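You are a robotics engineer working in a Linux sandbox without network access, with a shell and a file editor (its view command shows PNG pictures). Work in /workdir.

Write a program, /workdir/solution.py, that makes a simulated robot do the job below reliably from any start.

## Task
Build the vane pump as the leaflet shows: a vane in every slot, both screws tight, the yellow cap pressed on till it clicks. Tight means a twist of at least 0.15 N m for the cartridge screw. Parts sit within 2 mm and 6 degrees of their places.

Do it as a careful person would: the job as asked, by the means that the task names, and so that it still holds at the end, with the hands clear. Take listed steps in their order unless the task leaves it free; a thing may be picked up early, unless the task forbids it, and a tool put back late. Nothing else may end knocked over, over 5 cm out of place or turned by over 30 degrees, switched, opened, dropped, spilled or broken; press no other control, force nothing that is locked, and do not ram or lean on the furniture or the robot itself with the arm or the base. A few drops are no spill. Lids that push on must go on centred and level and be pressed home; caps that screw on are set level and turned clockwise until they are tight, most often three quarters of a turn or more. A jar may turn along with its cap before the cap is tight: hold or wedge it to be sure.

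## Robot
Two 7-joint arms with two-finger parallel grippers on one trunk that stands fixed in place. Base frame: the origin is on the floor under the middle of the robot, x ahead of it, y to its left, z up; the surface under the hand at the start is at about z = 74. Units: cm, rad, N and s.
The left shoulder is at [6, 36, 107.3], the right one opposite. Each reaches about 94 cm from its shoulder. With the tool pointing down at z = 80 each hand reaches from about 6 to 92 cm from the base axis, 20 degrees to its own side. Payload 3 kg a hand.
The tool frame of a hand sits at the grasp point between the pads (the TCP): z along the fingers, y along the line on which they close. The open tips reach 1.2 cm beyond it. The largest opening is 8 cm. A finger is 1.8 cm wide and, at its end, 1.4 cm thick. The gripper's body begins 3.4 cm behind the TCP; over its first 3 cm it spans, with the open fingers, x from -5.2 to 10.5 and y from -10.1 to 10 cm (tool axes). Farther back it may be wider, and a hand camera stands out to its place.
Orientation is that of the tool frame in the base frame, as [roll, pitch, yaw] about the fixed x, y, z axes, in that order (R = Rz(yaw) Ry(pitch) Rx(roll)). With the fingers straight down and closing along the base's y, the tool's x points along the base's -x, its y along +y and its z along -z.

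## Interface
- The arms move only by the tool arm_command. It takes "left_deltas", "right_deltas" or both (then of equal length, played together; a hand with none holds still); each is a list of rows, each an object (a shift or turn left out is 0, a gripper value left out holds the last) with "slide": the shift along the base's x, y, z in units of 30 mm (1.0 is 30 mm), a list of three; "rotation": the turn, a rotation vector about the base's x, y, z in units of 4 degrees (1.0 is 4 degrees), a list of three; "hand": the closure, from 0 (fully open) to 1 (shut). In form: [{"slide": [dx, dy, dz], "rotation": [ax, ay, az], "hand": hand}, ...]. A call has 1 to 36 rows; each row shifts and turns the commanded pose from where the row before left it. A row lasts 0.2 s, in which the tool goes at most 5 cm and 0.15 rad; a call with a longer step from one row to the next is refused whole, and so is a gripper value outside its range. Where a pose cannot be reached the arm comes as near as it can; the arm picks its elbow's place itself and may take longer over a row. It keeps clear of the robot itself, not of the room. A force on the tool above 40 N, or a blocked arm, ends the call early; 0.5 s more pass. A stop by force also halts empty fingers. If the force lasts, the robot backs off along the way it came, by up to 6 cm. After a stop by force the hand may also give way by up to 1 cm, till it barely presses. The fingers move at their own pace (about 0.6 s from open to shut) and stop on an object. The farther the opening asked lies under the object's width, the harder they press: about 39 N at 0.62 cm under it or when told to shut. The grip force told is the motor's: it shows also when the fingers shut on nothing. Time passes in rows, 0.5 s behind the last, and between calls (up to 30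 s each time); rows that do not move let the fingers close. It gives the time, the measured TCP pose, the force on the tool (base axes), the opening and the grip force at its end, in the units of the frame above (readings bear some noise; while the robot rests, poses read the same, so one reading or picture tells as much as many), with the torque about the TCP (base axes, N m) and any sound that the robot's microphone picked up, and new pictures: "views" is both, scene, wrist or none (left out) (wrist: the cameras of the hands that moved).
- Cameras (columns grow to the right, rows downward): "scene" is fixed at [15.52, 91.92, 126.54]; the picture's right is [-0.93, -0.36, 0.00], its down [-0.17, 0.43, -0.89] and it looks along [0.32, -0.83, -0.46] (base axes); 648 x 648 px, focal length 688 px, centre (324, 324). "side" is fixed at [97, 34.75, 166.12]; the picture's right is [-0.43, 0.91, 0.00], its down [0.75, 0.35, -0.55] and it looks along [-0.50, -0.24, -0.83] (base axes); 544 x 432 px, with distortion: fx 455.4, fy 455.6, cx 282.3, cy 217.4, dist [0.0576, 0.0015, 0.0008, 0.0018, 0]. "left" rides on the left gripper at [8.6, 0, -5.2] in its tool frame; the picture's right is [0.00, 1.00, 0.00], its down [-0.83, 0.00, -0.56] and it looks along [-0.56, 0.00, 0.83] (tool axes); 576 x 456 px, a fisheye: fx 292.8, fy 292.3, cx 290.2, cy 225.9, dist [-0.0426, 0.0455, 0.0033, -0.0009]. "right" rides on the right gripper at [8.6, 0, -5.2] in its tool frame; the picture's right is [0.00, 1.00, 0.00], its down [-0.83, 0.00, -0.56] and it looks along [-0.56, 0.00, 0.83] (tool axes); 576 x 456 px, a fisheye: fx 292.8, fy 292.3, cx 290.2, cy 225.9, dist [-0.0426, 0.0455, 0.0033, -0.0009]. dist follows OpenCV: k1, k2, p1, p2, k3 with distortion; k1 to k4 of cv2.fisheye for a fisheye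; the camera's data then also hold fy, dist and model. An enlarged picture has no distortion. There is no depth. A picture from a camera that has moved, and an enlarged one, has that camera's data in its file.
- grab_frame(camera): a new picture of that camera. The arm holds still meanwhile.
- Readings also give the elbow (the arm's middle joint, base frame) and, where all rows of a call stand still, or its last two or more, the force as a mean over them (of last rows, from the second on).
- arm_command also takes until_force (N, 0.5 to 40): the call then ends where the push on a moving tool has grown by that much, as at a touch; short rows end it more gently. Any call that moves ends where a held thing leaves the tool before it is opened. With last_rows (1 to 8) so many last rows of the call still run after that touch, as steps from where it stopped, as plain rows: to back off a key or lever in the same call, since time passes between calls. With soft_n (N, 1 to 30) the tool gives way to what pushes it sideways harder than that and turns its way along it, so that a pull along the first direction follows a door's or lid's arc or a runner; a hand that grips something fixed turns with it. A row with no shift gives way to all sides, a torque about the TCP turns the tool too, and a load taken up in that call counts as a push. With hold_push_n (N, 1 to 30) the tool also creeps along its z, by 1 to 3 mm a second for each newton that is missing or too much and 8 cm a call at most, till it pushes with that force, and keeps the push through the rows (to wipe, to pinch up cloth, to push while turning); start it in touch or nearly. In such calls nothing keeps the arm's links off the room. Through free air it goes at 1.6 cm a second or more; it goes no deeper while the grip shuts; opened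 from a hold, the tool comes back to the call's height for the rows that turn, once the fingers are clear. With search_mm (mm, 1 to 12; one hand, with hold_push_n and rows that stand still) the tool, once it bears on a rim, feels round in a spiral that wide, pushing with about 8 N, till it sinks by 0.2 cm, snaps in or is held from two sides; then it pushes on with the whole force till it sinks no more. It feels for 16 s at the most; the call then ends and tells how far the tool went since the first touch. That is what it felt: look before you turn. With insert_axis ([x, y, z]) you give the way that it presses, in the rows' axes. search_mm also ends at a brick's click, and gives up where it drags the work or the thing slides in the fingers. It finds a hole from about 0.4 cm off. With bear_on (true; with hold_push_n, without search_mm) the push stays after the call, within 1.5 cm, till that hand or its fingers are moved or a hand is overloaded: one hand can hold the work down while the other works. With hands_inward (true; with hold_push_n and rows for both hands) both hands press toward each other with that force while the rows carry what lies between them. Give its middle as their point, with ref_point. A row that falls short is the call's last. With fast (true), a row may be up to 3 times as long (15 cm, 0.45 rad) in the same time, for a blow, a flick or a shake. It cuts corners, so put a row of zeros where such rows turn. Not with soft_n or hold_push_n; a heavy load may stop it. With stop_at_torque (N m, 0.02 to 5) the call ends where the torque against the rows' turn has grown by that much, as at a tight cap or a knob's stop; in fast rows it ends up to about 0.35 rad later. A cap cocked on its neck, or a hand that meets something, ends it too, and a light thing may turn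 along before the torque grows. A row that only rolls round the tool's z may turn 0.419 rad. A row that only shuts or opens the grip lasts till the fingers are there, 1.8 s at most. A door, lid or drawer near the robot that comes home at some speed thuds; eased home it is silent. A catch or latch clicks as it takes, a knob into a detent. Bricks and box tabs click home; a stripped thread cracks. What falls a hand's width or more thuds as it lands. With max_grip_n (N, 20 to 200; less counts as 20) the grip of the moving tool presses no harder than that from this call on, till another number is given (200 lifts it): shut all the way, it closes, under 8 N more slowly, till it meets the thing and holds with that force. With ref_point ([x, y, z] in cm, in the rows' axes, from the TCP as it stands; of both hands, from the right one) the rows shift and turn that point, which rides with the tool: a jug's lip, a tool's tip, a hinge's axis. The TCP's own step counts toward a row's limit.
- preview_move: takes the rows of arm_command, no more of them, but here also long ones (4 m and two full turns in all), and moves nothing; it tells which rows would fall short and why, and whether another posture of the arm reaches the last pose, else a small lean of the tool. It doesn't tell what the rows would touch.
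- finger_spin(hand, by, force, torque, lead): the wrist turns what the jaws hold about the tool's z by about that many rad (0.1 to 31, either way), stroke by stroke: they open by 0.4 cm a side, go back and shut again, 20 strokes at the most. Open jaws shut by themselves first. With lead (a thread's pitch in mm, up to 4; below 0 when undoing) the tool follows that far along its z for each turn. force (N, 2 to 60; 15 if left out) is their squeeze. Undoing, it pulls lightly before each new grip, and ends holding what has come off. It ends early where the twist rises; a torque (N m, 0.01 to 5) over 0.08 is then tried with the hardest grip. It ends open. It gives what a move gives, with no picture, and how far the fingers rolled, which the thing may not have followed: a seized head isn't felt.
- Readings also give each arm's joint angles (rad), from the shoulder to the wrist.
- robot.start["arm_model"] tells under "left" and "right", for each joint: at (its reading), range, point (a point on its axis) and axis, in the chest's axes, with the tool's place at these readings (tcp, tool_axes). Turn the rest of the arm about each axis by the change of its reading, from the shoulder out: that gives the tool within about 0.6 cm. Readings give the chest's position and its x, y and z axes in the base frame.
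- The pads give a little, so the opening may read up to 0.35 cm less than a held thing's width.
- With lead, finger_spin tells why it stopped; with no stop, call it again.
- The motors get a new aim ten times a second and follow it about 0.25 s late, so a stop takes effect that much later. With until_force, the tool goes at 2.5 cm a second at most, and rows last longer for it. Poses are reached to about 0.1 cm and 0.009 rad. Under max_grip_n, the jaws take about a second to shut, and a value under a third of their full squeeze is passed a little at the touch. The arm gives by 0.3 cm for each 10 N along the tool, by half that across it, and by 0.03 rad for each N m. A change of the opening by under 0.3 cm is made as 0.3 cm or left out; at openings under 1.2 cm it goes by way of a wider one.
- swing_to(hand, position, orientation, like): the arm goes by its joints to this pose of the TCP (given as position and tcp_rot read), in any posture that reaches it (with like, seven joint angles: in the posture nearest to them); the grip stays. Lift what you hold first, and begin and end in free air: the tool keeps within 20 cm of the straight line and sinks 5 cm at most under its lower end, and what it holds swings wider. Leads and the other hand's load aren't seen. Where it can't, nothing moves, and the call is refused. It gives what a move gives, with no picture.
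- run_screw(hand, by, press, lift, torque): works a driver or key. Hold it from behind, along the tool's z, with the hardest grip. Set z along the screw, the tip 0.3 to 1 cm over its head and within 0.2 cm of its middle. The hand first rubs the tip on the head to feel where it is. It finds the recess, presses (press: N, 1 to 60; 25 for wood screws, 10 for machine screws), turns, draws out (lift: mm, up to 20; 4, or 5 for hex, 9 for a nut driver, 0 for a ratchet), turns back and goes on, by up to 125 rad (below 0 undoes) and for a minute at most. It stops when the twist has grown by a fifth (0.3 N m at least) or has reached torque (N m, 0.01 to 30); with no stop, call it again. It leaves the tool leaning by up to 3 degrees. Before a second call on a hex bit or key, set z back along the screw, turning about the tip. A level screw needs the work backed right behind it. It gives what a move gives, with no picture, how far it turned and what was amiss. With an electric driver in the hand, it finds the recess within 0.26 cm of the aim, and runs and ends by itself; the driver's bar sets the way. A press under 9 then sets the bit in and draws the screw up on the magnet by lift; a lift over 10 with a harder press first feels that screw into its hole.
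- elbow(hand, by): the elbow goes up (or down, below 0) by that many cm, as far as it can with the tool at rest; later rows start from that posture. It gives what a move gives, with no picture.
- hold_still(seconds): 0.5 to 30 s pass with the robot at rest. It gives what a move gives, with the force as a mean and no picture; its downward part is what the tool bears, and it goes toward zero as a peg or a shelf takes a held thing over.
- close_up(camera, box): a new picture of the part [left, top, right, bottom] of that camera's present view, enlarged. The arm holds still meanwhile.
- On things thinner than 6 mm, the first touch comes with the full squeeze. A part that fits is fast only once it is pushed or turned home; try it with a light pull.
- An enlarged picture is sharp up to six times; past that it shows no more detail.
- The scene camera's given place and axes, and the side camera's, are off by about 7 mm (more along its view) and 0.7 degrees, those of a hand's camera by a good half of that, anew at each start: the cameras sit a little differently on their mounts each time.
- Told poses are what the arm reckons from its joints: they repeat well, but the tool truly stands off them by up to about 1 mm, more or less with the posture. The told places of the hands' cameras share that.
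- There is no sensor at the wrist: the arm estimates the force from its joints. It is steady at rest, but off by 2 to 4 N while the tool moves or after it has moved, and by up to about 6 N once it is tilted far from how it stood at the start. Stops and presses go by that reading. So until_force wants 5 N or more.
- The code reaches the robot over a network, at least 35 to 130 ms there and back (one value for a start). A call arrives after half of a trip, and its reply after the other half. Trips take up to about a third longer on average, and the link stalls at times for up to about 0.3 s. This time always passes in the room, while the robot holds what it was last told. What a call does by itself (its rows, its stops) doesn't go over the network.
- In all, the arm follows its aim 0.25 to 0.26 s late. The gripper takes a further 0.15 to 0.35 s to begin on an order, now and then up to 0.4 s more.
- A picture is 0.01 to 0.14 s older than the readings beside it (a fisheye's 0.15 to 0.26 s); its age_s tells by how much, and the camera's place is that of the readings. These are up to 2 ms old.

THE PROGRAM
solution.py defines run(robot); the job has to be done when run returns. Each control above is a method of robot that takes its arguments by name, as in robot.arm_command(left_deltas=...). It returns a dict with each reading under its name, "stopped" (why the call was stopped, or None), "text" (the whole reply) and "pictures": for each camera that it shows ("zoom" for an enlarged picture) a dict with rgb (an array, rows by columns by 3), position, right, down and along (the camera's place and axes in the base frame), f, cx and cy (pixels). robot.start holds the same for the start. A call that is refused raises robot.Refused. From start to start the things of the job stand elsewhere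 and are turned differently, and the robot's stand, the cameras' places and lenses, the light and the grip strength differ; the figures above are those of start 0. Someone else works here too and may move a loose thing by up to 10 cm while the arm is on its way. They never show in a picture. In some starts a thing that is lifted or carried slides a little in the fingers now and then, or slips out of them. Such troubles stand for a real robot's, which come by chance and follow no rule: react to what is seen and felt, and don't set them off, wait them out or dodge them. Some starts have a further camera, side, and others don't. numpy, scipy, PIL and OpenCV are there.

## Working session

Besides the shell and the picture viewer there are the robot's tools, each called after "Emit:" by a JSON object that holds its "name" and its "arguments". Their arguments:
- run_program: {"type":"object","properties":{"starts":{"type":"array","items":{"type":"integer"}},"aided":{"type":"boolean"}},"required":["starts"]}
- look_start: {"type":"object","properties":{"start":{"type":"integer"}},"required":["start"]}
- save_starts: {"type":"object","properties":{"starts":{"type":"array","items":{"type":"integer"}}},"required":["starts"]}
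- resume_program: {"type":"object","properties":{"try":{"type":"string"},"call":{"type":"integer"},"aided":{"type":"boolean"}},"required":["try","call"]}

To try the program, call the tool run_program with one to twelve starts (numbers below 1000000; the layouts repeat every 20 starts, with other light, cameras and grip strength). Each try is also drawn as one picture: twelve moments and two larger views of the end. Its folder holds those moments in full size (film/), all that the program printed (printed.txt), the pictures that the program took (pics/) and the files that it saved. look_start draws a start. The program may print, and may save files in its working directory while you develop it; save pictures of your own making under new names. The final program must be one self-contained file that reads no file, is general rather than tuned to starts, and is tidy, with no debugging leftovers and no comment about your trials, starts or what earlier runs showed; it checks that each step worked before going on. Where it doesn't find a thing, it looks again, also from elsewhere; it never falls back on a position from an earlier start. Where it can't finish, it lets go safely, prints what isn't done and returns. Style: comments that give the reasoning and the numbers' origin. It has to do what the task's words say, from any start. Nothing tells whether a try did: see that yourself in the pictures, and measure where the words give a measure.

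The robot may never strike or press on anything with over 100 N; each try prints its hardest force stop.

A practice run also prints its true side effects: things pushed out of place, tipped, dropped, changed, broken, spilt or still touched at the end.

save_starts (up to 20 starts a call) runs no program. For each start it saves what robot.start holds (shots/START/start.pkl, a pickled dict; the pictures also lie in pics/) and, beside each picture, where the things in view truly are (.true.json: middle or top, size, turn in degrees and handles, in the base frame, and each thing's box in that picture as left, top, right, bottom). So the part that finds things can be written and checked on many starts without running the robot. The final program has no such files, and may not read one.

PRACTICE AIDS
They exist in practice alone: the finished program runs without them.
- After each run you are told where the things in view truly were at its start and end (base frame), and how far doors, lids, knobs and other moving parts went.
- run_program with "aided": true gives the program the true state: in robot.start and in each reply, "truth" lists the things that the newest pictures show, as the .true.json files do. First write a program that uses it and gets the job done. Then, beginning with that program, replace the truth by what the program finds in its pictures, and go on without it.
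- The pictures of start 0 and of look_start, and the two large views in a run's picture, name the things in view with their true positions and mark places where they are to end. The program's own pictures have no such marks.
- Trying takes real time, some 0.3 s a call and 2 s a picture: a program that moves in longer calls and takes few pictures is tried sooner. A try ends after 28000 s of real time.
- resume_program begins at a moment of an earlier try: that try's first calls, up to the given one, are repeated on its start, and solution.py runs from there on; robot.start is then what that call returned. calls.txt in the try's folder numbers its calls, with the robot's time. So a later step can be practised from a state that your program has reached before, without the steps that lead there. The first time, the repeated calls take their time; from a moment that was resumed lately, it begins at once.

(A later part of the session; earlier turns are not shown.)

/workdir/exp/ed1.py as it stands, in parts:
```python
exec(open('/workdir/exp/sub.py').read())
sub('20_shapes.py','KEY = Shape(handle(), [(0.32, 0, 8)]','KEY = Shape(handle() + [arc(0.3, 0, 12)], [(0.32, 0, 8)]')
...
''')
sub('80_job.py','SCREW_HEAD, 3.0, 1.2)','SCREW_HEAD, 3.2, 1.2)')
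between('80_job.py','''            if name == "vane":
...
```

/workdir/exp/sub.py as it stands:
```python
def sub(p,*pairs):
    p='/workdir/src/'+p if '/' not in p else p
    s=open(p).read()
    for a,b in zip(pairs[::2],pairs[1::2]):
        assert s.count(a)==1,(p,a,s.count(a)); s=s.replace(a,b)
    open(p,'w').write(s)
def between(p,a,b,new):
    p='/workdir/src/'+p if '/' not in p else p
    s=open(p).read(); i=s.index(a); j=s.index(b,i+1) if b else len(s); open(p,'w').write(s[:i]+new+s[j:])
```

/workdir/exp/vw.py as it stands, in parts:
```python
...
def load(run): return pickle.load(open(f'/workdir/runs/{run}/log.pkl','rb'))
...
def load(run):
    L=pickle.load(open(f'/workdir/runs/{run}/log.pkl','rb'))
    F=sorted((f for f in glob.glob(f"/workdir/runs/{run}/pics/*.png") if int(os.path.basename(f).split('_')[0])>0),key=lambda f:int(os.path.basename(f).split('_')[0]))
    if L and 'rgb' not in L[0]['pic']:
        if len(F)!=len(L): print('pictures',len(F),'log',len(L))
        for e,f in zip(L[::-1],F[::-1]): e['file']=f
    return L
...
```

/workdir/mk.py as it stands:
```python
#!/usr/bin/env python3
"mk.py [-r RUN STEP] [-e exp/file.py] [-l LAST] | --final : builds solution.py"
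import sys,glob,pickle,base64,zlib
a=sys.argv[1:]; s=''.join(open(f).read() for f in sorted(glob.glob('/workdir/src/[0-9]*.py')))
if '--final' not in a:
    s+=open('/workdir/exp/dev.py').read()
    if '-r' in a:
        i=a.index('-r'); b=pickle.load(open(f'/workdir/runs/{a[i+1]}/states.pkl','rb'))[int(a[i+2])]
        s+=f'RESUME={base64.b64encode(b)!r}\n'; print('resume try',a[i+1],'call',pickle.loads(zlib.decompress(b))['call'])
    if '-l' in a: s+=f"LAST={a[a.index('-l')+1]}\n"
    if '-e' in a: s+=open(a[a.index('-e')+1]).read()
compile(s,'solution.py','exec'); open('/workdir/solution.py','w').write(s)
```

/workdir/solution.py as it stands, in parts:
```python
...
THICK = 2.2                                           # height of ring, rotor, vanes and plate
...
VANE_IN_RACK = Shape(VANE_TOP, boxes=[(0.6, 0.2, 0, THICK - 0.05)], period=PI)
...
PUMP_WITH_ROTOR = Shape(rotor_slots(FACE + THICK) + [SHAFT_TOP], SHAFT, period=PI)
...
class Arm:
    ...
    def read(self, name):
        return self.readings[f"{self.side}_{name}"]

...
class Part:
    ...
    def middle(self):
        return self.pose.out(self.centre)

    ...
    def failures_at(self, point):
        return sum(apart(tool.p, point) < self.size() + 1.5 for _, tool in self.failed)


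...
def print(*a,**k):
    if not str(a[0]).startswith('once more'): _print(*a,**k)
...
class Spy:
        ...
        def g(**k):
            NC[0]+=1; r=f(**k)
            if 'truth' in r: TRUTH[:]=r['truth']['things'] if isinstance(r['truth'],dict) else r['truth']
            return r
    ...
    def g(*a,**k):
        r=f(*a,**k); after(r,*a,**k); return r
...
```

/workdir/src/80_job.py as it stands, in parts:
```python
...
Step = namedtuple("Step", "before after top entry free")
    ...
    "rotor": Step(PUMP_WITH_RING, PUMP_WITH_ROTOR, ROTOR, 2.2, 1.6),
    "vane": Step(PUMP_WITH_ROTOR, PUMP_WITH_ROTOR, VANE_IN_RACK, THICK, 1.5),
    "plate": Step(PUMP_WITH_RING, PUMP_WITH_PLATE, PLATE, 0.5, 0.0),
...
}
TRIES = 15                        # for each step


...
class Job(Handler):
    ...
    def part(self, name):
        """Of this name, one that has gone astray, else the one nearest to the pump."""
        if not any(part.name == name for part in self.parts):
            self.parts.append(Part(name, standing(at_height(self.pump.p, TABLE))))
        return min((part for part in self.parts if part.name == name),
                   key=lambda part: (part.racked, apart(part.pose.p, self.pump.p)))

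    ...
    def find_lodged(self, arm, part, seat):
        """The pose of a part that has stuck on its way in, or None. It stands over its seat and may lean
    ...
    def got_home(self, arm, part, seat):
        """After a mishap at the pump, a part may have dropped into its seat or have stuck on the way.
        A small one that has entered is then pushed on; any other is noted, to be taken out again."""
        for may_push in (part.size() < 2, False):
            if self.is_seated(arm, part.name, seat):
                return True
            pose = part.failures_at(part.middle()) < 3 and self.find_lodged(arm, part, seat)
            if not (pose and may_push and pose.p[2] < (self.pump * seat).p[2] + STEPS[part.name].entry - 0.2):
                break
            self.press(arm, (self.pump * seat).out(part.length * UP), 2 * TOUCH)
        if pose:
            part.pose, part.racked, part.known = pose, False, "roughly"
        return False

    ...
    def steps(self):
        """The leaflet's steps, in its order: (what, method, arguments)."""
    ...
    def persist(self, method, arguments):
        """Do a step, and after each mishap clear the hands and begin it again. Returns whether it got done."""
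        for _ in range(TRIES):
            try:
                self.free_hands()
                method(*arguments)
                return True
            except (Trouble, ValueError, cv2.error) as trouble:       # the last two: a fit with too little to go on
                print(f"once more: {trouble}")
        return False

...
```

Emit:
{"name": "run_program", "arguments": {"starts": [1,2,3,4,5,6,7,9,10,13,16,18]}}

```text
start 1: the program ran to its end; ended at 863 s after 545 calls; force stops 0; side effects: none; picture: runs/045_start1/film.png
truly, at the start (base frame, cm): vane pump body middle [60.5, 20.1, 77.9], turned -178.0 degrees; locating pin middle [42.0, -3.4, 76.5], turned -90.0 degrees; locating pin middle [42.0, -7.8, 76.5], turned -90.0 degrees; cam ring middle [59.8, -4.4, 75.1], turned -120.0 degrees; slotted rotor middle [44.1, 13.7, 75.1], turned 96.0 degrees; vane middle [43.0, 32.6, 75.6], turned -90.0 degrees; vane middle [43.0, 36.8, 75.6], turned -90.0 degrees; vane middle [43.0, 41.0, 75.6], turned -90.0 degrees; vane middle [43.0, 45.2, 75.6], turned -90.0 degrees; vane middle [43.0, 49.4, 75.6], turned -90.0 degrees; vane middle [52.0, 32.6, 75.6], turned -90.0 degrees; vane middle [52.0, 36.8, 75.6], turned -90.0 degrees; vane middle [52.0, 41.0, 75.6], turned -90.0 degrees; vane middle [52.0, 45.2, 75.6], turned -90.0 degrees; vane middle [52.0, 49.4, 75.6], turned -90.0 degrees; pressure plate middle [75.9, -14.2, 75.1], turned 36.0 degrees
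truly, at the end (base frame, cm): vane pump body middle [60.4, 20.1, 77.9], turned -179.0 degrees; locating pin middle [59.0, 16.8, 78.5], turned -10.0 degrees; locating pin middle [61.8, 23.4, 78.5], turned -9.0 degrees; cam ring middle [60.4, 20.1, 78.7], turned -178.0 degrees; slotted rotor middle [60.4, 20.1, 78.7], turned 2.0 degrees; vane middle [43.0, 32.6, 75.6], turned -90.0 degrees; vane middle [43.0, 36.8, 75.6], turned -90.0 degrees; vane middle [43.0, 41.0, 75.6], turned -90.0 degrees; vane middle [43.0, 45.2, 75.6], turned -90.0 degrees; vane middle [43.0, 49.4, 75.6], turned -90.0 degrees; vane middle [58.2, 20.0, 78.7], turned 2.0 degrees; vane middle [55.2, 19.5, 75.5], turned -170.0 degrees; vane middle [52.0, 41.0, 75.6], turned -90.0 degrees; vane middle [52.0, 45.2, 75.6], turned -90.0 degrees; vane middle [52.0, 49.4, 75.6], turned -90.0 degrees; pressure plate middle [75.9, -14.2, 75.1], turned 36.0 degrees
GAVE UP 6 vane

start 2: the program ran to its end; ended at 688 s after 435 calls; force stops 0; side effects: none; picture: runs/045_start2/film.png
truly, at the start (base frame, cm): vane pump body middle [56.2, 1.7, 77.9], turned 35.0 degrees; locating pin middle [37.0, -18.4, 76.5], turned -90.0 degrees; locating pin middle [37.0, -22.8, 76.5], turned -90.0 degrees; cam ring middle [33.1, -0.5, 75.1], turned -3.0 degrees; slotted rotor middle [51.9, 39.9, 75.1], turned 18.0 degrees; vane middle [38.0, 17.6, 75.6], turned -90.0 degrees; vane middle [38.0, 21.8, 75.6], turned -90.0 degrees; vane middle [38.0, 26.0, 75.6], turned -90.0 degrees; vane middle [38.0, 30.2, 75.6], turned -90.0 degrees; vane middle [38.0, 34.4, 75.6], turned -90.0 degrees; vane middle [47.0, 17.6, 75.6], turned -90.0 degrees; vane middle [47.0, 21.8, 75.6],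 turned -90.0 degrees; vane middle [47.0, 26.0, 75.6], turned -90.0 degrees; vane middle [47.0, 30.2, 75.6], turned -90.0 degrees; vane middle [47.0, 34.4, 75.6], turned -90.0 degrees; pressure plate middle [47.2, -18.1, 75.1], turned 122.0 degrees
truly, at the end (base frame, cm): vane pump body middle [56.2, 1.7, 77.9], turned 35.0 degrees; locating pin middle [56.9, -1.8, 78.4], turned -65.0 degrees; locating pin middle [55.6, 5.2, 78.5], turned -44.0 degrees; cam ring middle [56.2, 1.7, 78.7], turned 36.0 degrees; slotted rotor middle [56.2, 1.7, 78.7], turned 33.0 degrees; vane middle [56.8, -0.3, 78.7], turned -75.0 degrees; vane middle [38.0, 21.8, 75.6], turned -90.0 degrees; vane middle [38.0, 26.0, 75.6], turned -90.0 degrees; vane middle [38.0, 30.2, 75.6], turned -90.0 degrees; vane middle [38.0, 34.4, 75.6], turned -90.0 degrees; vane middle [54.4, 0.6, 78.7], turned -148.0 degrees; vane middle [55.4, -0.5, 78.7], turned -112.0 degrees; vane middle [47.0, 26.0, 75.6], turned -90.0 degrees; vane middle [47.0, 30.2, 75.6], turned -90.0 degrees; vane middle [47.0, 34.4, 75.6], turned -90.0 degrees; pressure plate middle [56.2, 1.8, 80.9], turned -145.0 degrees

start 3: the program ran to its end; ended at 1376 s after 876 calls; force stops 0; side effects: none; picture: runs/045_start3/film.png
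truly, at the start (base frame, cm): vane pump body middle [38.1, 1.6, 77.9], turned -20.0 degrees; locating pin middle [32.0, -18.4, 76.5], turned -90.0 degrees; locating pin middle [32.0, -22.8, 76.5], turned -90.0 degrees; cam ring middle [58.5, -33.7, 75.1], turned -153.0 degrees; slotted rotor middle [54.0, 15.0, 75.1], turned -4.0 degrees; vane middle [33.0, 17.6, 75.6], turned -90.0 degrees; vane middle [33.0, 21.8, 75.6], turned -90.0 degrees; vane middle [33.0, 26.0, 75.6], turned -90.0 degrees; vane middle [33.0, 30.2, 75.6], turned -90.0 degrees; vane middle [33.0, 34.4, 75.6], turned -90.0 degrees; vane middle [42.0, 17.6, 75.6], turned -90.0 degrees; vane middle [42.0, 21.8, 75.6], turned -90.0 degrees; vane middle [42.0, 26.0, 75.6], turned -90.0 degrees; vane middle [42.0, 30.2, 75.6], turned -90.0 degrees; vane middle [42.0, 34.4, 75.6], turned -90.0 degrees; pressure plate middle [56.1, -15.6, 75.1], turned -110.0 degrees
truly, at the end (base frame, cm): vane pump body middle [38.1, 1.6, 77.9], turned -20.0 degrees; locating pin middle [35.6, -1.0, 78.5], turned -77.0 degrees; locating pin middle [40.6, 4.2, 78.4], turned -76.0 degrees; cam ring middle [38.1, 1.6, 78.7], turned -20.0 degrees; slotted rotor middle [38.1, 1.6, 78.7], turned -18.0 degrees; vane middle [36.2, 0.9, 78.7], turned -161.0 degrees; vane middle [33.0, 21.8, 75.6], turned -90.0 degrees; vane middle [33.0, 26.0, 75.6], turned -90.0 degrees; vane middle [33.0, 30.2, 75.6], turned -90.0 degrees; vane middle [33.0, 34.4, 75.6], turned -90.0 degrees; vane middle [36.2, 2.2, 78.7], turned 162.0 degrees; vane middle [36.9, -0.1, 78.7], turned 54.0 degrees; vane middle [42.0, 26.0, 75.6], turned -90.0 degrees; vane middle [42.0, 30.2, 75.6], turned -90.0 degrees; vane middle [42.0, 34.4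, 75.6], turned -90.0 degrees; pressure plate middle [38.1, 1.6, 80.9], turned -19.0 degrees

start 4: the program ran to its end; ended at 1418 s after 869 calls; force stops 0; side effects: none; picture: runs/045_start4/film.png
truly, at the start (base frame, cm): vane pump body middle [44.3, 6.8, 77.9], turned 73.0 degrees; locating pin middle [32.0, -8.4, 76.5], turned -90.0 degrees; locating pin middle [32.0, -12.8, 76.5], turned -90.0 degrees; cam ring middle [25.6, 4.2, 75.1], turned -110.0 degrees; slotted rotor middle [30.2, 22.3, 75.1], turned -87.0 degrees; vane middle [33.0, 27.6, 75.6], turned -90.0 degrees; vane middle [33.0, 31.8, 75.6], turned -90.0 degrees; vane middle [33.0, 36.0, 75.6], turned -90.0 degrees; vane middle [33.0, 40.2, 75.6], turned -90.0 degrees; vane middle [33.0, 44.4, 75.6], turned -90.0 degrees; vane middle [42.0, 27.6, 75.6], turned -90.0 degrees; vane middle [42.0, 31.8, 75.6], turned -90.0 degrees; vane middle [42.0, 36.0, 75.6], turned -90.0 degrees; vane middle [42.0, 40.2, 75.6], turned -90.0 degrees; vane middle [42.0, 44.4, 75.6], turned -90.0 degrees; pressure plate middle [53.9, -16.0, 75.1], turned 119.0 degrees
truly, at the end (base frame, cm): vane pump body middle [44.3, 6.8, 77.9], turned 73.0 degrees; locating pin middle [41.6, 9.3, 78.5], turned -51.0 degrees; locating pin middle [46.9, 4.5, 78.5], turned -118.0 degrees; cam ring middle [44.3, 6.9, 78.7], turned -107.0 degrees; slotted rotor middle [44.3, 6.8, 78.7], turned -108.0 degrees; vane middle [43.5, 9.3, 80.1], turned -74.0 degrees; vane middle [33.0, 31.8, 75.6], turned -90.0 degrees; vane middle [33.0, 36.0, 75.6], turned -90.0 degrees; vane middle [33.0, 40.2, 75.6], turned -90.0 degrees; vane middle [33.0, 44.4, 75.6], turned -90.0 degrees; vane middle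 [44.9, 8.8, 78.7], turned 73.0 degrees; vane middle [42.1, 7.3, 80.0], turned -35.0 degrees; vane middle [42.0, 36.0, 75.6], turned -90.0 degrees; vane middle [42.0, 40.2, 75.6], turned -90.0 degrees; vane middle [42.0, 44.4, 75.6], turned -90.0 degrees; pressure plate middle [53.9, -16.0, 75.1], turned 119.0 degrees
GAVE UP 7 vane

start 5: the program ran to its end; ended at 1495 s after 903 calls; force stops 0; side effects: none; picture: runs/045_start5/film.png
truly, at the start (base frame, cm): vane pump body middle [60.2, 1.1, 77.9], turned 99.0 degrees; locating pin middle [57.0, -18.4, 76.5], turned -90.0 degrees; locating pin middle [57.0, -22.8, 76.5], turned -90.0 degrees; cam ring middle [73.2, 5.0, 75.1], turned 86.0 degrees; slotted rotor middle [49.3, 19.7, 75.1], turned -116.0 degrees; vane middle [58.0, 17.6, 75.6], turned -90.0 degrees; vane middle [58.0, 21.8, 75.6], turned -90.0 degrees; vane middle [58.0, 26.0, 75.6], turned -90.0 degrees; vane middle [58.0, 30.2, 75.6], turned -90.0 degrees; vane middle [58.0, 34.4, 75.6], turned -90.0 degrees; vane middle [67.0, 17.6, 75.6], turned -90.0 degrees; vane middle [67.0, 21.8, 75.6], turned -90.0 degrees; vane middle [67.0, 26.0, 75.6], turned -90.0 degrees; vane middle [67.0, 30.2, 75.6], turned -90.0 degrees; vane middle [67.0, 34.4, 75.6], turned -90.0 degrees; pressure plate middle [76.0, -22.3, 75.1], turned -84.0 degrees
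truly, at the end (base frame, cm): vane pump body middle [60.3, 1.0, 77.9], turned 99.0 degrees; locating pin middle [56.9, 1.9, 78.4], turned -71.0 degrees; locating pin middle [63.8, 0.1, 78.5], turned -70.0 degrees; cam ring middle [60.4, 1.0, 78.7], turned 99.0 degrees; slotted rotor middle [60.4, 1.0, 78.7], turned -81.0 degrees; vane middle [60.0, 3.2, 78.7], turned -80.0 degrees; vane middle [58.0, 21.8, 75.6], turned -90.0 degrees; vane middle [58.0, 26.0, 75.6], turned -90.0 degrees; vane middle [58.0, 30.2, 75.6], turned -90.0 degrees; vane middle [58.0, 34.4, 75.6], turned -90.0 degrees; vane middle [58.5, 1.8, 80.0], turned -45.0 degrees; vane middle [67.0, 21.8, 75.6], turned -90.0 degrees; vane middle [67.0, 26.0, 75.6], turned -90.0 degrees; vane middle [67.0, 30.2, 75.6], turned -90.0 degrees; vane middle [67.0, 34.4, 75.6], turned -90.0 degrees; pressure plate middle [76.0, -22.3, 75.1], turned -84.0 degrees
GAVE UP 6 vane

start 6: the program ran to its end; ended at 4465 s after 2165 calls; force stops 0; side effects: none; picture: runs/045_start6/film.png
truly, at the start (base frame, cm): vane pump body middle [41.4, 9.1, 77.9], turned 140.0 degrees; locating pin middle [32.0, -13.4, 76.5], turned -90.0 degrees; locating pin middle [32.0, -17.8, 76.5], turned -90.0 degrees; cam ring middle [65.2, -33.1, 75.1], turned 110.0 degrees; slotted rotor middle [39.7, 46.3, 75.1], turned -122.0 degrees; vane middle [33.0, 22.6, 75.6], turned -90.0 degrees; vane middle [33.0, 26.8, 75.6], turned -90.0 degrees; vane middle [33.0, 31.0, 75.6], turned -90.0 degrees; vane middle [33.0, 35.2, 75.6], turned -90.0 degrees; vane middle [33.0, 39.4, 75.6], turned -90.0 degrees; vane middle [42.0, 22.6, 75.6], turned -90.0 degrees; vane middle [42.0, 26.8, 75.6],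 turned -90.0 degrees; vane middle [42.0, 31.0, 75.6], turned -90.0 degrees; vane middle [42.0, 35.2, 75.6], turned -90.0 degrees; vane middle [42.0, 39.4, 75.6], turned -90.0 degrees; pressure plate middle [45.5, -10.9, 75.1], turned -38.0 degrees
truly, at the end (base frame, cm): vane pump body middle [41.5, 9.1, 77.9], turned 141.0 degrees; locating pin middle [48.3, -4.5, 74.4], turned 172.0 degrees; locating pin middle [44.7, 10.8, 78.5], turned -73.0 degrees; cam ring middle [41.6, 9.1, 78.7], turned 142.0 degrees; slotted rotor middle [41.5, 9.1, 78.7], turned 142.0 degrees; vane middle [39.4, 9.2, 78.7], turned -5.0 degrees; vane middle [33.0, 26.8, 75.6], turned -90.0 degrees; vane middle [33.0, 31.0, 75.6], turned -90.0 degrees; vane middle [33.0, 35.2, 75.6], turned -90.0 degrees; vane middle [33.0, 39.4, 75.6], turned -90.0 degrees; vane middle [39.8, 10.5, 78.7], turned -39.0 degrees; vane middle [39.8, 8.0, 78.7], turned 33.0 degrees; vane middle [42.0, 31.0, 75.6], turned -90.0 degrees; vane middle [42.0, 35.2, 75.6], turned -90.0 degrees; vane middle [42.0, 39.4, 75.6], turned -90.0 degrees; pressure plate middle [41.6, 9.1, 80.9], turned -38.0 degrees

start 7: the program ran to its end; ended at 1098 s after 708 calls; force stops 0; side effects: none; picture: runs/045_start7/film.png
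truly, at the start (base frame, cm): vane pump body middle [45.0, 10.0, 77.9], turned -90.0 degrees; locating pin middle [32.0, -8.4, 76.5], turned -90.0 degrees; locating pin middle [32.0, -12.8, 76.5], turned -90.0 degrees; cam ring middle [44.5, -6.0, 75.1], turned -39.0 degrees; slotted rotor middle [55.7, 30.0, 75.1], turned 112.0 degrees; vane middle [33.0, 27.6, 75.6], turned -90.0 degrees; vane middle [33.0, 31.8, 75.6], turned -90.0 degrees; vane middle [33.0, 36.0, 75.6], turned -90.0 degrees; vane middle [33.0, 40.2, 75.6], turned -90.0 degrees; vane middle [33.0, 44.4, 75.6], turned -90.0 degrees; vane middle [42.0, 27.6, 75.6], turned -90.0 degrees; vane middle [42.0, 31.8, 75.6], turned -90.0 degrees; vane middle [42.0, 36.0, 75.6], turned -90.0 degrees; vane middle [42.0, 40.2, 75.6], turned -90.0 degrees; vane middle [42.0, 44.4, 75.6], turned -90.0 degrees; pressure plate middle [57.8, 11.6, 75.1], turned 42.0 degrees
truly, at the end (base frame, cm): vane pump body middle [45.0, 10.0, 77.9], turned -90.0 degrees; locating pin middle [41.7, 11.5, 78.4], turned -128.0 degrees; locating pin middle [48.3, 8.6, 78.4], turned -101.0 degrees; cam ring middle [45.0, 10.0, 78.7], turned -90.0 degrees; slotted rotor middle [45.0, 10.0, 78.7], turned 91.0 degrees; vane middle [43.1, 11.1, 80.0], turned -53.0 degrees; vane middle [33.0, 31.8, 75.6], turned -90.0 degrees; vane middle [33.0, 36.0, 75.6], turned -90.0 degrees; vane middle [33.0, 40.2, 75.6], turned -90.0 degrees; vane middle [33.0, 44.4, 75.6], turned -90.0 degrees; vane middle [44.9, 12.5, 78.7], turned -89.0 degrees; vane middle [42.0, 31.8, 75.6], turned -90.0 degrees; vane middle [42.0, 36.0, 75.6], turned -90.0 degrees; vane middle [42.0, 40.2, 75.6], turned -90.0 degrees; vane middle [42.0, 44.4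, 75.6], turned -90.0 degrees; pressure plate middle [57.8, 11.6, 75.1], turned 42.0 degrees
GAVE UP 6 vane

start 9: the program ran to its end; ended at 991 s after 661 calls; force stops 0; side effects: none; picture: runs/045_start9/film.png
truly, at the start (base frame, cm): vane pump body middle [64.6, -7.7, 77.9], turned 151.0 degrees; locating pin middle [47.0, -28.4, 76.5], turned -90.0 degrees; locating pin middle [47.0, -32.8, 76.5], turned -90.0 degrees; cam ring middle [55.8, -28.5, 75.1], turned -78.0 degrees; slotted rotor middle [57.5, 30.6, 75.1], turned 47.0 degrees; vane middle [48.0, 7.6, 75.6], turned -90.0 degrees; vane middle [48.0, 11.8, 75.6], turned -90.0 degrees; vane middle [48.0, 16.0, 75.6], turned -90.0 degrees; vane middle [48.0, 20.2, 75.6], turned -90.0 degrees; vane middle [48.0, 24.4, 75.6], turned -90.0 degrees; vane middle [57.0, 7.6, 75.6], turned -90.0 degrees; vane middle [57.0, 11.8, 75.6], turned -90.0 degrees; vane middle [57.0, 16.0, 75.6], turned -90.0 degrees; vane middle [57.0, 20.2, 75.6], turned -90.0 degrees; vane middle [57.0, 24.4, 75.6], turned -90.0 degrees; pressure plate middle [70.8, -25.0, 75.1], turned 73.0 degrees
truly, at the end (base frame, cm): vane pump body middle [64.6, -7.7, 77.9], turned 151.0 degrees; locating pin middle [61.7, -9.9, 78.5], turned -85.0 degrees; locating pin middle [67.4, -5.5, 78.5], turned -63.0 degrees; cam ring middle [64.6, -7.7, 78.7], turned -29.0 degrees; slotted rotor middle [64.6, -7.7, 78.7], turned -29.0 degrees; vane middle [48.0, 11.8, 75.6], turned -90.0 degrees; vane middle [48.0, 16.0, 75.6], turned -90.0 degrees; vane middle [48.0, 20.2, 75.6], turned -90.0 degrees; vane middle [48.0, 24.4, 75.6], turned -90.0 degrees; vane middle [62.7, -6.7, 78.7], turned 151.0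 degrees; vane middle [57.0, 16.0, 75.6], turned -90.0 degrees; vane middle [57.0, 20.2, 75.6], turned -90.0 degrees; vane middle [57.0, 24.4, 75.6], turned -90.0 degrees; pressure plate middle [64.6, -7.7, 80.9], turned 151.0 degrees; flanged bush middle [63.9, -36.7, 75.0], turned -95.0 degrees; cartridge screw middle [69.2, -41.0, 74.5], turned -83.0 degrees

start 10: the program ran to its end; ended at 1051 s after 625 calls; force stops 1, the hardest at 40 N; side effects: none; picture: runs/045_start10/film.png
truly, at the start (base frame, cm): vane pump body middle [49.5, -2.5, 77.9], turned -3.0 degrees; locating pin middle [32.0, -13.4, 76.5], turned -90.0 degrees; locating pin middle [32.0, -17.8, 76.5], turned -90.0 degrees; cam ring middle [33.4, 6.8, 75.1], turned 21.0 degrees; slotted rotor middle [63.3, 46.6, 75.1], turned 50.0 degrees; vane middle [33.0, 22.6, 75.6], turned -90.0 degrees; vane middle [33.0, 26.8, 75.6], turned -90.0 degrees; vane middle [33.0, 31.0, 75.6], turned -90.0 degrees; vane middle [33.0, 35.2, 75.6], turned -90.0 degrees; vane middle [33.0, 39.4, 75.6], turned -90.0 degrees; vane middle [42.0, 22.6, 75.6], turned -90.0 degrees; vane middle [42.0, 26.8, 75.6], turned -90.0 degrees; vane middle [42.0, 31.0, 75.6], turned -90.0 degrees; vane middle [42.0, 35.2, 75.6], turned -90.0 degrees; vane middle [42.0, 39.4, 75.6], turned -90.0 degrees; pressure plate middle [54.3, -21.5, 75.1], turned -53.0 degrees
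truly, at the end (base frame, cm): vane pump body middle [49.5, -2.5, 77.9], turned -3.0 degrees; locating pin middle [47.9, -5.7, 78.4], turned -87.0 degrees; locating pin middle [51.1, 0.7, 78.5], turned -90.0 degrees; cam ring middle [49.5, -2.5, 78.7], turned -3.0 degrees; slotted rotor middle [49.5, -2.5, 78.7], turned -3.0 degrees; vane middle [33.0, 22.6, 75.6], turned -90.0 degrees; vane middle [33.0, 26.8, 75.6], turned -90.0 degrees; vane middle [33.0, 31.0, 75.6], turned -90.0 degrees; vane middle [33.0, 35.2, 75.6], turned -90.0 degrees; vane middle [33.0, 39.4, 75.6], turned -90.0 degrees; vane middle [47.2, -3.0, 80.0], turned -5.0 degrees; vane middle [42.0, 26.8, 75.6], turned -90.0 degrees; vane middle [42.0, 31.0, 75.6], turned -90.0 degrees; vane middle [42.0, 35.2, 75.6], turned -90.0 degrees; vane middle [42.0, 39.4, 75.6], turned -90.0 degrees; pressure plate middle [54.3, -21.5, 75.1], turned -53.0 degrees
GAVE UP 5 vane

start 13: the program ran to its end; ended at 1247 s after 782 calls; force stops 0; side effects: none; picture: runs/045_start13/film.png
truly, at the start (base frame, cm): vane pump body middle [49.8, 5.1, 77.9], turned 81.0 degrees; locating pin middle [32.0, -13.4, 76.5], turned -90.0 degrees; locating pin middle [32.0, -17.8, 76.5], turned -90.0 degrees; cam ring middle [40.6, -15.0, 75.1], turned -87.0 degrees; slotted rotor middle [54.6, 48.8, 75.1], turned 40.0 degrees; vane middle [33.0, 22.6, 75.6], turned -90.0 degrees; vane middle [33.0, 26.8, 75.6], turned -90.0 degrees; vane middle [33.0, 31.0, 75.6], turned -90.0 degrees; vane middle [33.0, 35.2, 75.6], turned -90.0 degrees; vane middle [33.0, 39.4, 75.6], turned -90.0 degrees; vane middle [42.0, 22.6, 75.6], turned -90.0 degrees; vane middle [42.0, 26.8, 75.6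], turned -90.0 degrees; vane middle [42.0, 31.0, 75.6], turned -90.0 degrees; vane middle [42.0, 35.2, 75.6], turned -90.0 degrees; vane middle [42.0, 39.4, 75.6], turned -90.0 degrees; pressure plate middle [53.4, -11.1, 75.1], turned 67.0 degrees
truly, at the end (base frame, cm): vane pump body middle [49.7, 5.1, 77.9], turned 81.0 degrees; locating pin middle [46.7, 7.0, 78.4], turned -111.0 degrees; locating pin middle [52.7, 3.2, 78.4], turned -110.0 degrees; cam ring middle [49.7, 5.1, 78.7], turned -98.0 degrees; slotted rotor middle [49.7, 5.1, 78.7], turned -101.0 degrees; vane middle [47.8, 6.1, 78.7], turned -28.0 degrees; vane middle [33.0, 26.8, 75.6], turned -90.0 degrees; vane middle [33.0, 31.0, 75.6], turned -90.0 degrees; vane middle [33.0, 35.2, 75.6], turned -90.0 degrees; vane middle [33.0, 39.4, 75.6], turned -90.0 degrees; vane middle [50.1, 7.1, 78.7], turned -101.0 degrees; vane middle [48.9, 6.9, 78.7], turned -65.0 degrees; vane middle [42.0, 31.0, 75.6], turned -90.0 degrees; vane middle [42.0, 35.2, 75.6], turned -90.0 degrees; vane middle [42.0, 39.4, 75.6], turned -90.0 degrees; pressure plate middle [49.7, 5.1, 80.9], turned 82.0 degrees

start 16: the program ran to its end; ended at 1483 s after 910 calls; force stops 0; side effects: none; picture: runs/045_start16/film.png
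truly, at the start (base frame, cm): vane pump body middle [56.2, 0.7, 77.9], turned -21.0 degrees; locating pin middle [52.0, -23.4, 76.5], turned -90.0 degrees; locating pin middle [52.0, -27.8, 76.5], turned -90.0 degrees; cam ring middle [62.4, -20.7, 75.1], turned -138.0 degrees; slotted rotor middle [72.9, 15.8, 75.1], turned -22.0 degrees; vane middle [53.0, 12.6, 75.6], turned -90.0 degrees; vane middle [53.0, 16.8, 75.6], turned -90.0 degrees; vane middle [53.0, 21.0, 75.6], turned -90.0 degrees; vane middle [53.0, 25.2, 75.6], turned -90.0 degrees; vane middle [53.0, 29.4, 75.6], turned -90.0 degrees; vane middle [62.0, 12.6, 75.6], turned -90.0 degrees; vane middle [62.0, 16.8, 75.6], turned -90.0 degrees; vane middle [62.0, 21.0, 75.6], turned -90.0 degrees; vane middle [62.0, 25.2, 75.6], turned -90.0 degrees; vane middle [62.0, 29.4, 75.6], turned -90.0 degrees; pressure plate middle [76.4, -15.8, 75.1], turned 76.0 degrees
truly, at the end (base frame, cm): vane pump body middle [56.2, 0.7, 77.9], turned -21.0 degrees; locating pin middle [53.7, -1.8, 78.4], turned -77.0 degrees; locating pin middle [58.7, 3.3, 78.5], turned -76.0 degrees; cam ring middle [56.2, 0.7, 78.7], turned -21.0 degrees; slotted rotor middle [56.2, 0.7, 78.7], turned -21.0 degrees; vane middle [54.3, 1.5, 78.7], turned 160.0 degrees; vane middle [53.0, 21.0, 75.6], turned -90.0 degrees; vane middle [53.0, 25.2, 75.6], turned -90.0 degrees; vane middle [53.0, 29.4, 75.6], turned -90.0 degrees; vane middle [62.0, 16.8, 75.6], turned -90.0 degrees; vane middle [62.0, 21.0, 75.6], turned -90.0 degrees; vane middle [62.0, 25.2, 75.6], turned -90.0 degrees; vane middle [62.0, 29.4, 75.6], turned -90.0 degrees; pressure plate middle [56.2, 0.7, 80.9], turned 159.0 degrees; flanged bush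 middle [77.1, -32.4, 75.0], turned -109.0 degrees; cartridge screw middle [53.0, -10.0, 74.5], turned 120.0 degrees

start 18: the program ran to its end; ended at 1012 s after 658 calls; force stops 0; side effects: none; picture: runs/045_start18/film.png
truly, at the start (base frame, cm): vane pump body middle [60.2, -2.9, 77.9], turned 15.0 degrees; locating pin middle [47.0, -28.4, 76.5], turned -90.0 degrees; locating pin middle [47.0, -32.8, 76.5], turned -90.0 degrees; cam ring middle [65.1, -18.3, 75.1], turned 63.0 degrees; slotted rotor middle [46.9, 34.8, 75.1], turned 164.0 degrees; vane middle [48.0, 7.6, 75.6], turned -90.0 degrees; vane middle [48.0, 11.8, 75.6], turned -90.0 degrees; vane middle [48.0, 16.0, 75.6], turned -90.0 degrees; vane middle [48.0, 20.2, 75.6], turned -90.0 degrees; vane middle [48.0, 24.4, 75.6], turned -90.0 degrees; vane middle [57.0, 7.6, 75.6], turned -90.0 degrees; vane middle [57.0, 11.8, 75.6], turned -90.0 degrees; vane middle [57.0, 16.0, 75.6], turned -90.0 degrees; vane middle [57.0, 20.2, 75.6], turned -90.0 degrees; vane middle [57.0, 24.4, 75.6], turned -90.0 degrees; pressure plate middle [57.6, -31.4, 75.1], turned -88.0 degrees
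truly, at the end (base frame, cm): vane pump body middle [60.2, -2.9, 77.9], turned 15.0 degrees; locating pin middle [59.7, -6.4, 78.5], turned -86.0 degrees; locating pin middle [60.8, 0.6, 78.5], turned -41.0 degrees; cam ring middle [60.3, -2.9, 78.7], turned -165.0 degrees; slotted rotor middle [60.2, -2.9, 78.7], turned -166.0 degrees; vane middle [60.1, -5.0, 78.7], turned -94.0 degrees; vane middle [48.0, 11.8, 75.6], turned -90.0 degrees; vane middle [48.0, 16.0, 75.6], turned -90.0 degrees; vane middle [48.0, 20.2, 75.6], turned -90.0 degrees; vane middle [48.0, 24.4, 75.6], turned -90.0 degrees; vane middle [58.2, -3.4, 78.7], turned 14.0 degrees; vane middle [58.9, -4.5, 78.7], turned 49.0 degrees; vane middle [57.0, 16.0, 75.6], turned -90.0 degrees; vane middle [57.0, 20.2, 75.6], turned -90.0 degrees; vane middle [57.0, 24.4, 75.6], turned -90.0 degrees; pressure plate middle [60.3, -2.9, 80.9], turned 15.0 degrees
```

```bash
cd /workdir; for s in 1 4 5 7 10; do echo "== $s"; grep -n "=== step 5" -A3000 runs/045_start$s/out.txt | grep "=== step\|DROP\|lodged\|tipped\|found\|take\|TROUBLE\|set_down\|seated.*True" | sed 's/^[0-9]*[-:]//' | cut -c1-110 | tail -27; done
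```

```text
== 1
[279] DROP vane [-0.22 -0.03  0.  ] 0.03 high 0.93
[285]  seated vane True
[285] === step 6 vane sim 446.5 real 746
[285]  take vane exactly left cost 2.3 yaw 1.57 tilt 0.00 w 0.35
[301] DROP vane from 4.0
[301] TROUBLE the vane didn't go in
[321]  lodged vane [-0.01 -0.12  0.45] y0.6 l0.0
[343]  lodged vane [-0.02 -0.12  0.45] y0.2 l0.0
[343]  take vane roughly left cost 4.3 yaw 0.67 tilt 0.00 w 0.35
[349] TROUBLE the jaws didn't close on the vane as they should
[368]  lodged vane [-0.03 -0.14  0.3 ] y0.0 l0.0
[390]  lodged vane [-0.06 -0.14  0.45] y-0.1 l0.0
[390]  take vane roughly left cost 6.4 yaw 0.07 tilt 0.00 w 0.35
[396] TROUBLE the jaws didn't close on the vane as they should
[415]  lodged vane [ 0.02 -0.11  0.45] y0.0 l0.0
[437]  lodged vane [-0.03 -0.14  0.3 ] y1.1 l0.0
[437] TROUBLE no hand gets at the vane
[464]  tipped False
[500]  found vane exactly  [56.   17.25 75.7 ] y-151.1 l90.0
[500]  take vane exactly right cost 6.4 yaw 3.65 tilt 0.60 w 2.14
[512] TROUBLE the vane didn't come up
[522]  found vane exactly  [54.93 20.56 75.7 ] y11.1 l90.0
[522]  take vane exactly left cost 7.0 yaw -2.95 tilt 0.30 w 2.14
[525] TROUBLE the vane isn't where it was seen
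[532]  found vane exactly  [55.35 18.37 75.7 ] y-169.0 l90.0
[532]  take vane exactly left cost 8.2 yaw -2.95 tilt 0.60 w 2.14
[545] TROUBLE the jaws didn't close on the vane as they should
== 4
[444]  seated vane True
[444] === step 7 vane sim 749.2 real 1129
[444]  take vane exactly left cost 2.2 yaw -1.57 tilt 0.00 w 0.35
[460] DROP vane from 4.5
[460] TROUBLE the vane didn't go in
[480]  lodged vane [ 0.03 -0.07  0.45] y-0.1 l0.0
[502]  lodged vane [ 0.02 -0.08  0.45] y-0.2 l0.0
[502]  take vane roughly left cost 4.0 yaw -0.62 tilt 0.00 w 0.35
[508] TROUBLE the jaws didn't close on the vane as they should
[527]  lodged vane [ 0.05 -0.01  0.3 ] y-0.3 l0.0
[549]  lodged vane [ 0.02 -0.09  0.3 ] y-0.1 l0.0
[549] TROUBLE no hand gets at the vane
[567]  lodged vane [ 0.03 -0.03  0.3 ] y-0.1 l0.0
[589]  lodged vane [ 0.01 -0.02  0.45] y0.3 l0.0
[589]  take vane roughly right cost 6.3 yaw 1.93 tilt 0.00 w 0.35
[597] TROUBLE the jaws didn't close on the vane as they should
[627]  tipped False
[685]  tipped False
[769]  tipped False
[769] TROUBLE the vane is nowhere to be seen
[797]  tipped False
[856]  found vane exactly  [ 52.44 -11.84  74.2 ] y18.4 l90.0
[856]  take vane exactly right cost 6.2 yaw -1.25 tilt 0.30 w 1.14
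[859] TROUBLE the vane isn't where it was seen
[866]  found vane exactly  [ 52.4  -14.39  74.2 ] y-139.3 l90.0
[866]  take vane exactly right cost 5.7 yaw 2.28 tilt 0.60 w 1.14
[869] TROUBLE the vane isn't where it was seen
== 5
[214] DROP vane [-0.08  0.17  0.  ] 0.02 high 0.96
[220]  seated vane True
[220] === step 6 vane sim 344.1 real 608
[220]  take vane exactly left cost 2.2 yaw -1.57 tilt 0.00 w 0.35
[237] DROP vane [0.26 0.11 0.  ] 0.13 high 2.21
[252] TROUBLE the vane doesn't show in its seat
[270]  lodged vane [-0.11 -0.15  0.3 ] y0.1 l0.0
[292]  lodged vane [-0.2  -0.15  0.3 ] y0.1 l0.0
[292] TROUBLE no hand gets at the vane
[310]  lodged vane [-0.2  -0.15  0.3 ] y0.1 l0.0
[332]  lodged vane [-0.19 -0.21  0.3 ] y0.3 l0.0
[332] TROUBLE no hand gets at the vane
[350]  lodged vane [-0.22 -0.18  0.3 ] y0.4 l0.0
[372]  lodged vane [-0.15 -0.12  0.3 ] y0.2 l0.0
[372] TROUBLE no hand gets at the vane
[411]  tipped False
[466]  tipped False
[548]  tipped False
[548] TROUBLE the vane is nowhere to be seen
[593]  tipped False
[645]  tipped False
[728]  tipped False
[728] TROUBLE the vane is nowhere to be seen
[764]  tipped False
[821]  tipped False
[903]  tipped False
[903] TROUBLE the vane is nowhere to be seen
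== 7
[212] === step 6 vane sim 306.5 real 546
[212]  take vane exactly left cost 2.8 yaw -1.57 tilt 0.00 w 0.35
[227] DROP vane [0.17 0.15 0.  ] 0.1 high 2.21
[242] TROUBLE the vane doesn't show in its seat
[260]  lodged vane [-0.07 -0.07  0.45] y0.2 l0.0
[282]  lodged vane [-0.07 -0.04  0.45] y0.2 l0.0
[282]  take vane roughly left cost 4.1 yaw -0.91 tilt 0.00 w 0.35
[288] TROUBLE the jaws didn't close on the vane as they should
[307]  lodged vane [-0.08 -0.07  0.45] y0.2 l0.0
[329]  lodged vane [-0.05 -0.08  0.45] y0.2 l0.0
[329]  take vane roughly right cost 6.2 yaw 1.63 tilt 0.00 w 0.35
[337] TROUBLE the jaws didn't close on the vane as they should
[358]  lodged vane [-0.04 -0.12  0.45] y-0.1 l0.0
[380]  lodged vane [-0.04 -0.13  0.45] y-0.3 l0.0
[380]  take vane roughly left cost 6.4 yaw -0.32 tilt 0.00 w 0.35
[386] TROUBLE the jaws didn't close on the vane as they should
[414]  tipped False
[471]  tipped False
[543]  found vane roughly  [22.36 78.16 74.2 ] y180.0 l90.0
[543]  take vane roughly left cost 1.1 yaw 1.57 tilt 0.00 w 1.14
[552] TROUBLE the jaws didn't close on the vane as they should
[619]  found vane roughly  [22.35 78.13 74.2 ] y180.0 l90.0
[619]  take vane roughly left cost 2.2 yaw 1.57 tilt 0.60 w 1.14
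[627] TROUBLE the jaws didn't close on the vane as they should
[700]  found vane roughly  [22.38 78.17 74.2 ] y-179.3 l90.0
[700]  take vane roughly left cost 3.6 yaw 1.58 tilt 0.00 w 1.14
[708] TROUBLE the jaws didn't close on the vane as they should
== 10
[238] === step 5 vane sim 374.7 real 638
[238]  take vane exactly left cost 2.2 yaw -1.56 tilt 0.00 w 0.35
[253] DROP vane from 4.7
[253] TROUBLE the vane didn't go in
[275]  lodged vane [ 0.19 -0.1   0.45] y-1.1 l0.0
[297]  lodged vane [ 0.18 -0.14  0.45] y-1.5 l0.0
[297]  take vane roughly left cost 4.2 yaw -0.07 tilt 0.00 w 0.35
[305] TROUBLE the jaws didn't close on the vane as they should
[326]  lodged vane [ 0.15 -0.11  0.3 ] y-1.2 l0.0
[348]  lodged vane [ 0.17 -0.09  0.45] y-1.5 l0.0
[348]  take vane roughly left cost 6.3 yaw -0.67 tilt 0.00 w 0.35
[356] TROUBLE the jaws didn't close on the vane as they should
[377]  lodged vane [ 0.12 -0.29  0.3 ] y-1.9 l0.0
[399]  lodged vane [ 0.07 -0.33  0.45] y-1.8 l0.0
[399]  take vane roughly right cost 5.9 yaw 0.52 tilt 0.00 w 0.35
[405] TROUBLE the jaws didn't close on the vane as they should
[424]  found vane roughly  [47.39 -1.95 80.  ] y-6.8 l90.0
[424]  take vane roughly right cost 3.6 yaw 1.45 tilt 0.60 w 1.14
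[430] TROUBLE the jaws didn't close on the vane as they should
[458]  tipped False
[523]  found vane roughly  [ 22.66 -57.42  74.2 ] y180.0 l90.0
[523]  take vane roughly right cost 1.7 yaw -1.57 tilt 0.30 w 1.14
[534] TROUBLE the jaws didn't close on the vane as they should
[613]  found vane roughly  [ 22.65 -57.46  74.2 ] y180.0 l90.0
[613]  take vane roughly right cost 2.3 yaw -1.57 tilt 0.60 w 1.14
[625] TROUBLE the jaws didn't close on the vane as they should
```

```bash
cd /workdir; python3 - <<'E'
exec(open('/workdir/exp/sub.py').read())
sub('80_job.py',
'''            pose = part.failures_at(part.middle()) < 3 and self.find_lodged(arm, part, seat)
''','''            # An empty slot has the edges of a stuck vane, so vanes are left to the search that follows.
            pose = part.name != "vane" and part.failures_at(part.middle()) < 3 and self.find_lodged(arm, part, seat)
''',
'''    "vane": Step(PUMP_WITH_ROTOR, PUMP_WITH_ROTOR, VANE_IN_RACK, THICK, 1.5),''','''    "vane": Step(PUMP_WITH_ROTOR, PUMP_WITH_ROTOR, VANE_IN_RACK, THICK, 1.5),''')
E
./mk.py --final; awk 'length>120' solution.py; cp solution.py /tmp/solution_final_c.py; grep -c "open(\|pickle" solution.py; tail -5 solution.py
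for d in runs/045_start*/; do echo -n "$(basename $d) $(grep '=== END' $d/out.txt | sed 's/.*sim//') | "; stat -c %y $d/out.txt | cut -c12-19; done; for d in runs/042_start*/; do echo -n "$(basename $d) "; stat -c %y $d/film.png | cut -c12-19; done; grep -c "seated vane False" runs/045_start*/out.txt | tr '\n' ' '; grep -h "=== step\|TROUBLE" runs/045_start6/out.txt | sed 's/^\[[0-9]*\] //' | cut -c1-70 | uniq -c | head -40
```

```text
0
    steps = job.steps()
    while steps and job.persist(*steps[0][1:]):
        steps.pop(0)
    job.finish()
    print("not done: " + ", ".join(step[0] for step in steps) if steps else "the pump is built")
045_start1  862.9 real 1325 | 05:37:16
045_start10  1051.4 real 1566 | 05:40:38
045_start13  1247.2 real 1727 | 05:44:36
045_start16  1482.8 real 2028 | 05:48:57
045_start18  1012.0 real 1482 | 05:39:53
045_start2  688.2 real 1089 | 05:33:53
045_start3  1375.5 real 1874 | 05:47:07
045_start4  1417.4 real 1950 | 05:48:21
045_start5  1494.9 real 2169 | 05:50:40
045_start6  4465.1 real 5811 | 06:51:23
045_start7  1098.2 real 1740 | 05:43:31
045_start9  991.1 real 1504 | 05:40:11
042_start112 00:00:00
042_start113 00:00:00
042_start114 00:00:00
042_start115 00:00:00
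042_start116 00:00:00
042_start117 00:00:00
042_start118 00:00:00
042_start119 00:00:00
042_start120 00:00:00
042_start121 00:00:00
042_start122 00:00:00
042_start123 00:00:00
runs/045_start1/out.txt:7 runs/045_start10/out.txt:8 runs/045_start13/out.txt:8 runs/045_start16/out.txt:8 runs/045_start18/out.txt:8 runs/045_start2/out.txt:2 runs/045_start3/out.txt:12 runs/045_start4/out.txt:10 runs/045_start5/out.txt:10 runs/045_start6/out.txt:8 runs/045_start7/out.txt:8 runs/045_start9/out.txt:7       1 === step 0 finding the parts sim 0.0 real 0
      1 === step 1 pin sim 153.3 real 227
      1 === step 2 pin sim 180.9 real 269
      1 === step 3 ring sim 210.9 real 317
      1 TROUBLE the ring doesn't show in its seat
      1 === step 4 rotor sim 362.3 real 593
      1 === step 5 vane sim 406.4 real 671
      1 === step 6 vane sim 432.3 real 720
      1 TROUBLE the vane doesn't show in its seat
      1 TROUBLE the jaws didn't close on the vane as they should
      2 TROUBLE no hand gets at the vane
      1 TROUBLE the fingers met something at the vane
      1 === step 7 vane sim 869.4 real 1334
      1 === step 15 plate sim 898.0 real 1377
      1 TROUBLE the plate doesn't show in its seat
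      5 TROUBLE the plate can't be brought into a good grip
```

```bash
cd /workdir; python3 - <<'E'
exec(open('/workdir/exp/sub.py').read())
sub('80_job.py',
'''TRIES = 15                        # for each step
''','''TRIES, PATIENCE = 15, 1800        # for each step: tries, and seconds after which no further try is begun
''',
'''        for _ in range(TRIES):
            try:
''','''        end = self.readings["time_s"] + PATIENCE
        for _ in range(TRIES):
            if self.readings["time_s"] > end:
                break
            try:
''')
E
./mk.py --final; awk 'length>120' solution.py; cp solution.py /tmp/solution_final_c.py; rm -rf /tmp/src_c; cp -r src /tmp/src_c
grep -n "readings" src/50_arm.py | head; python3 - <<'E'
import pickle,glob,ast,builtins,symtable
s=open('/workdir/solution.py').read(); g={}; exec(compile(s,'s','exec'),g)
def walk(t):
    for x in t.get_symbols():
        if x.is_global() and x.is_referenced() and x.get_name() not in g and not hasattr(builtins,x.get_name()): print('UNDEFINED',t.get_name(),x.get_name())
    for c in t.get_children(): walk(c)
walk(symtable.symtable(s,'s','exec'))
st=pickle.load(open(sorted(glob.glob('/workdir/shots/*/start.pkl'))[0],'rb')); print('time_s' in st, st['time_s'])
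class R: start=st; Refused=Exception
j=g['Job'](R()); print(len(j.steps()), j.persist(lambda:None,()))
E
diff <(cat /tmp/src_b/*.py) <(cat src/*.py) | grep -c '^[<>]'; for d in runs/04[12]_start*/; do tail -1 $d/calls.txt | cut -c1-24 | tr '\n' ';'; done
```

```text
28:    def __init__(self, robot, readings, side):
29:        self.robot, self.readings, self.side = robot, readings, side
38:        return self.readings[f"{self.side}_{name}"]
95:        self.readings.update(reply)
UNDEFINED top x
UNDEFINED top y
UNDEFINED top a
True 0.0
21 True
113
801 1555.8 s arm_command;881 1656.7 s arm_command;873 1607.5 s arm_command;860 1654.0 s arm_command;802 1623.8 s arm_command;897 1695.8 s arm_command;790 1617.5 s arm_command;909 1743.2 s arm_command;926 1783.6 s arm_command;912 1762.4 s arm_command;765 1479.2 s arm_command;844 1621.2 s arm_command;794 1573.3 s arm_command;989 1882.4 s arm_command;872 1723.7 s arm_command;807 1612.3 s arm_command;846 1647.2 s arm_command;819 1599.3 s arm_command;881 1776.8 s arm_command;848 1668.3 s arm_command;827 1621.1 s arm_command;771 1596.0 s arm_command;856 1642.2 s arm_command;2309 3108.9 s arm_comman;
```

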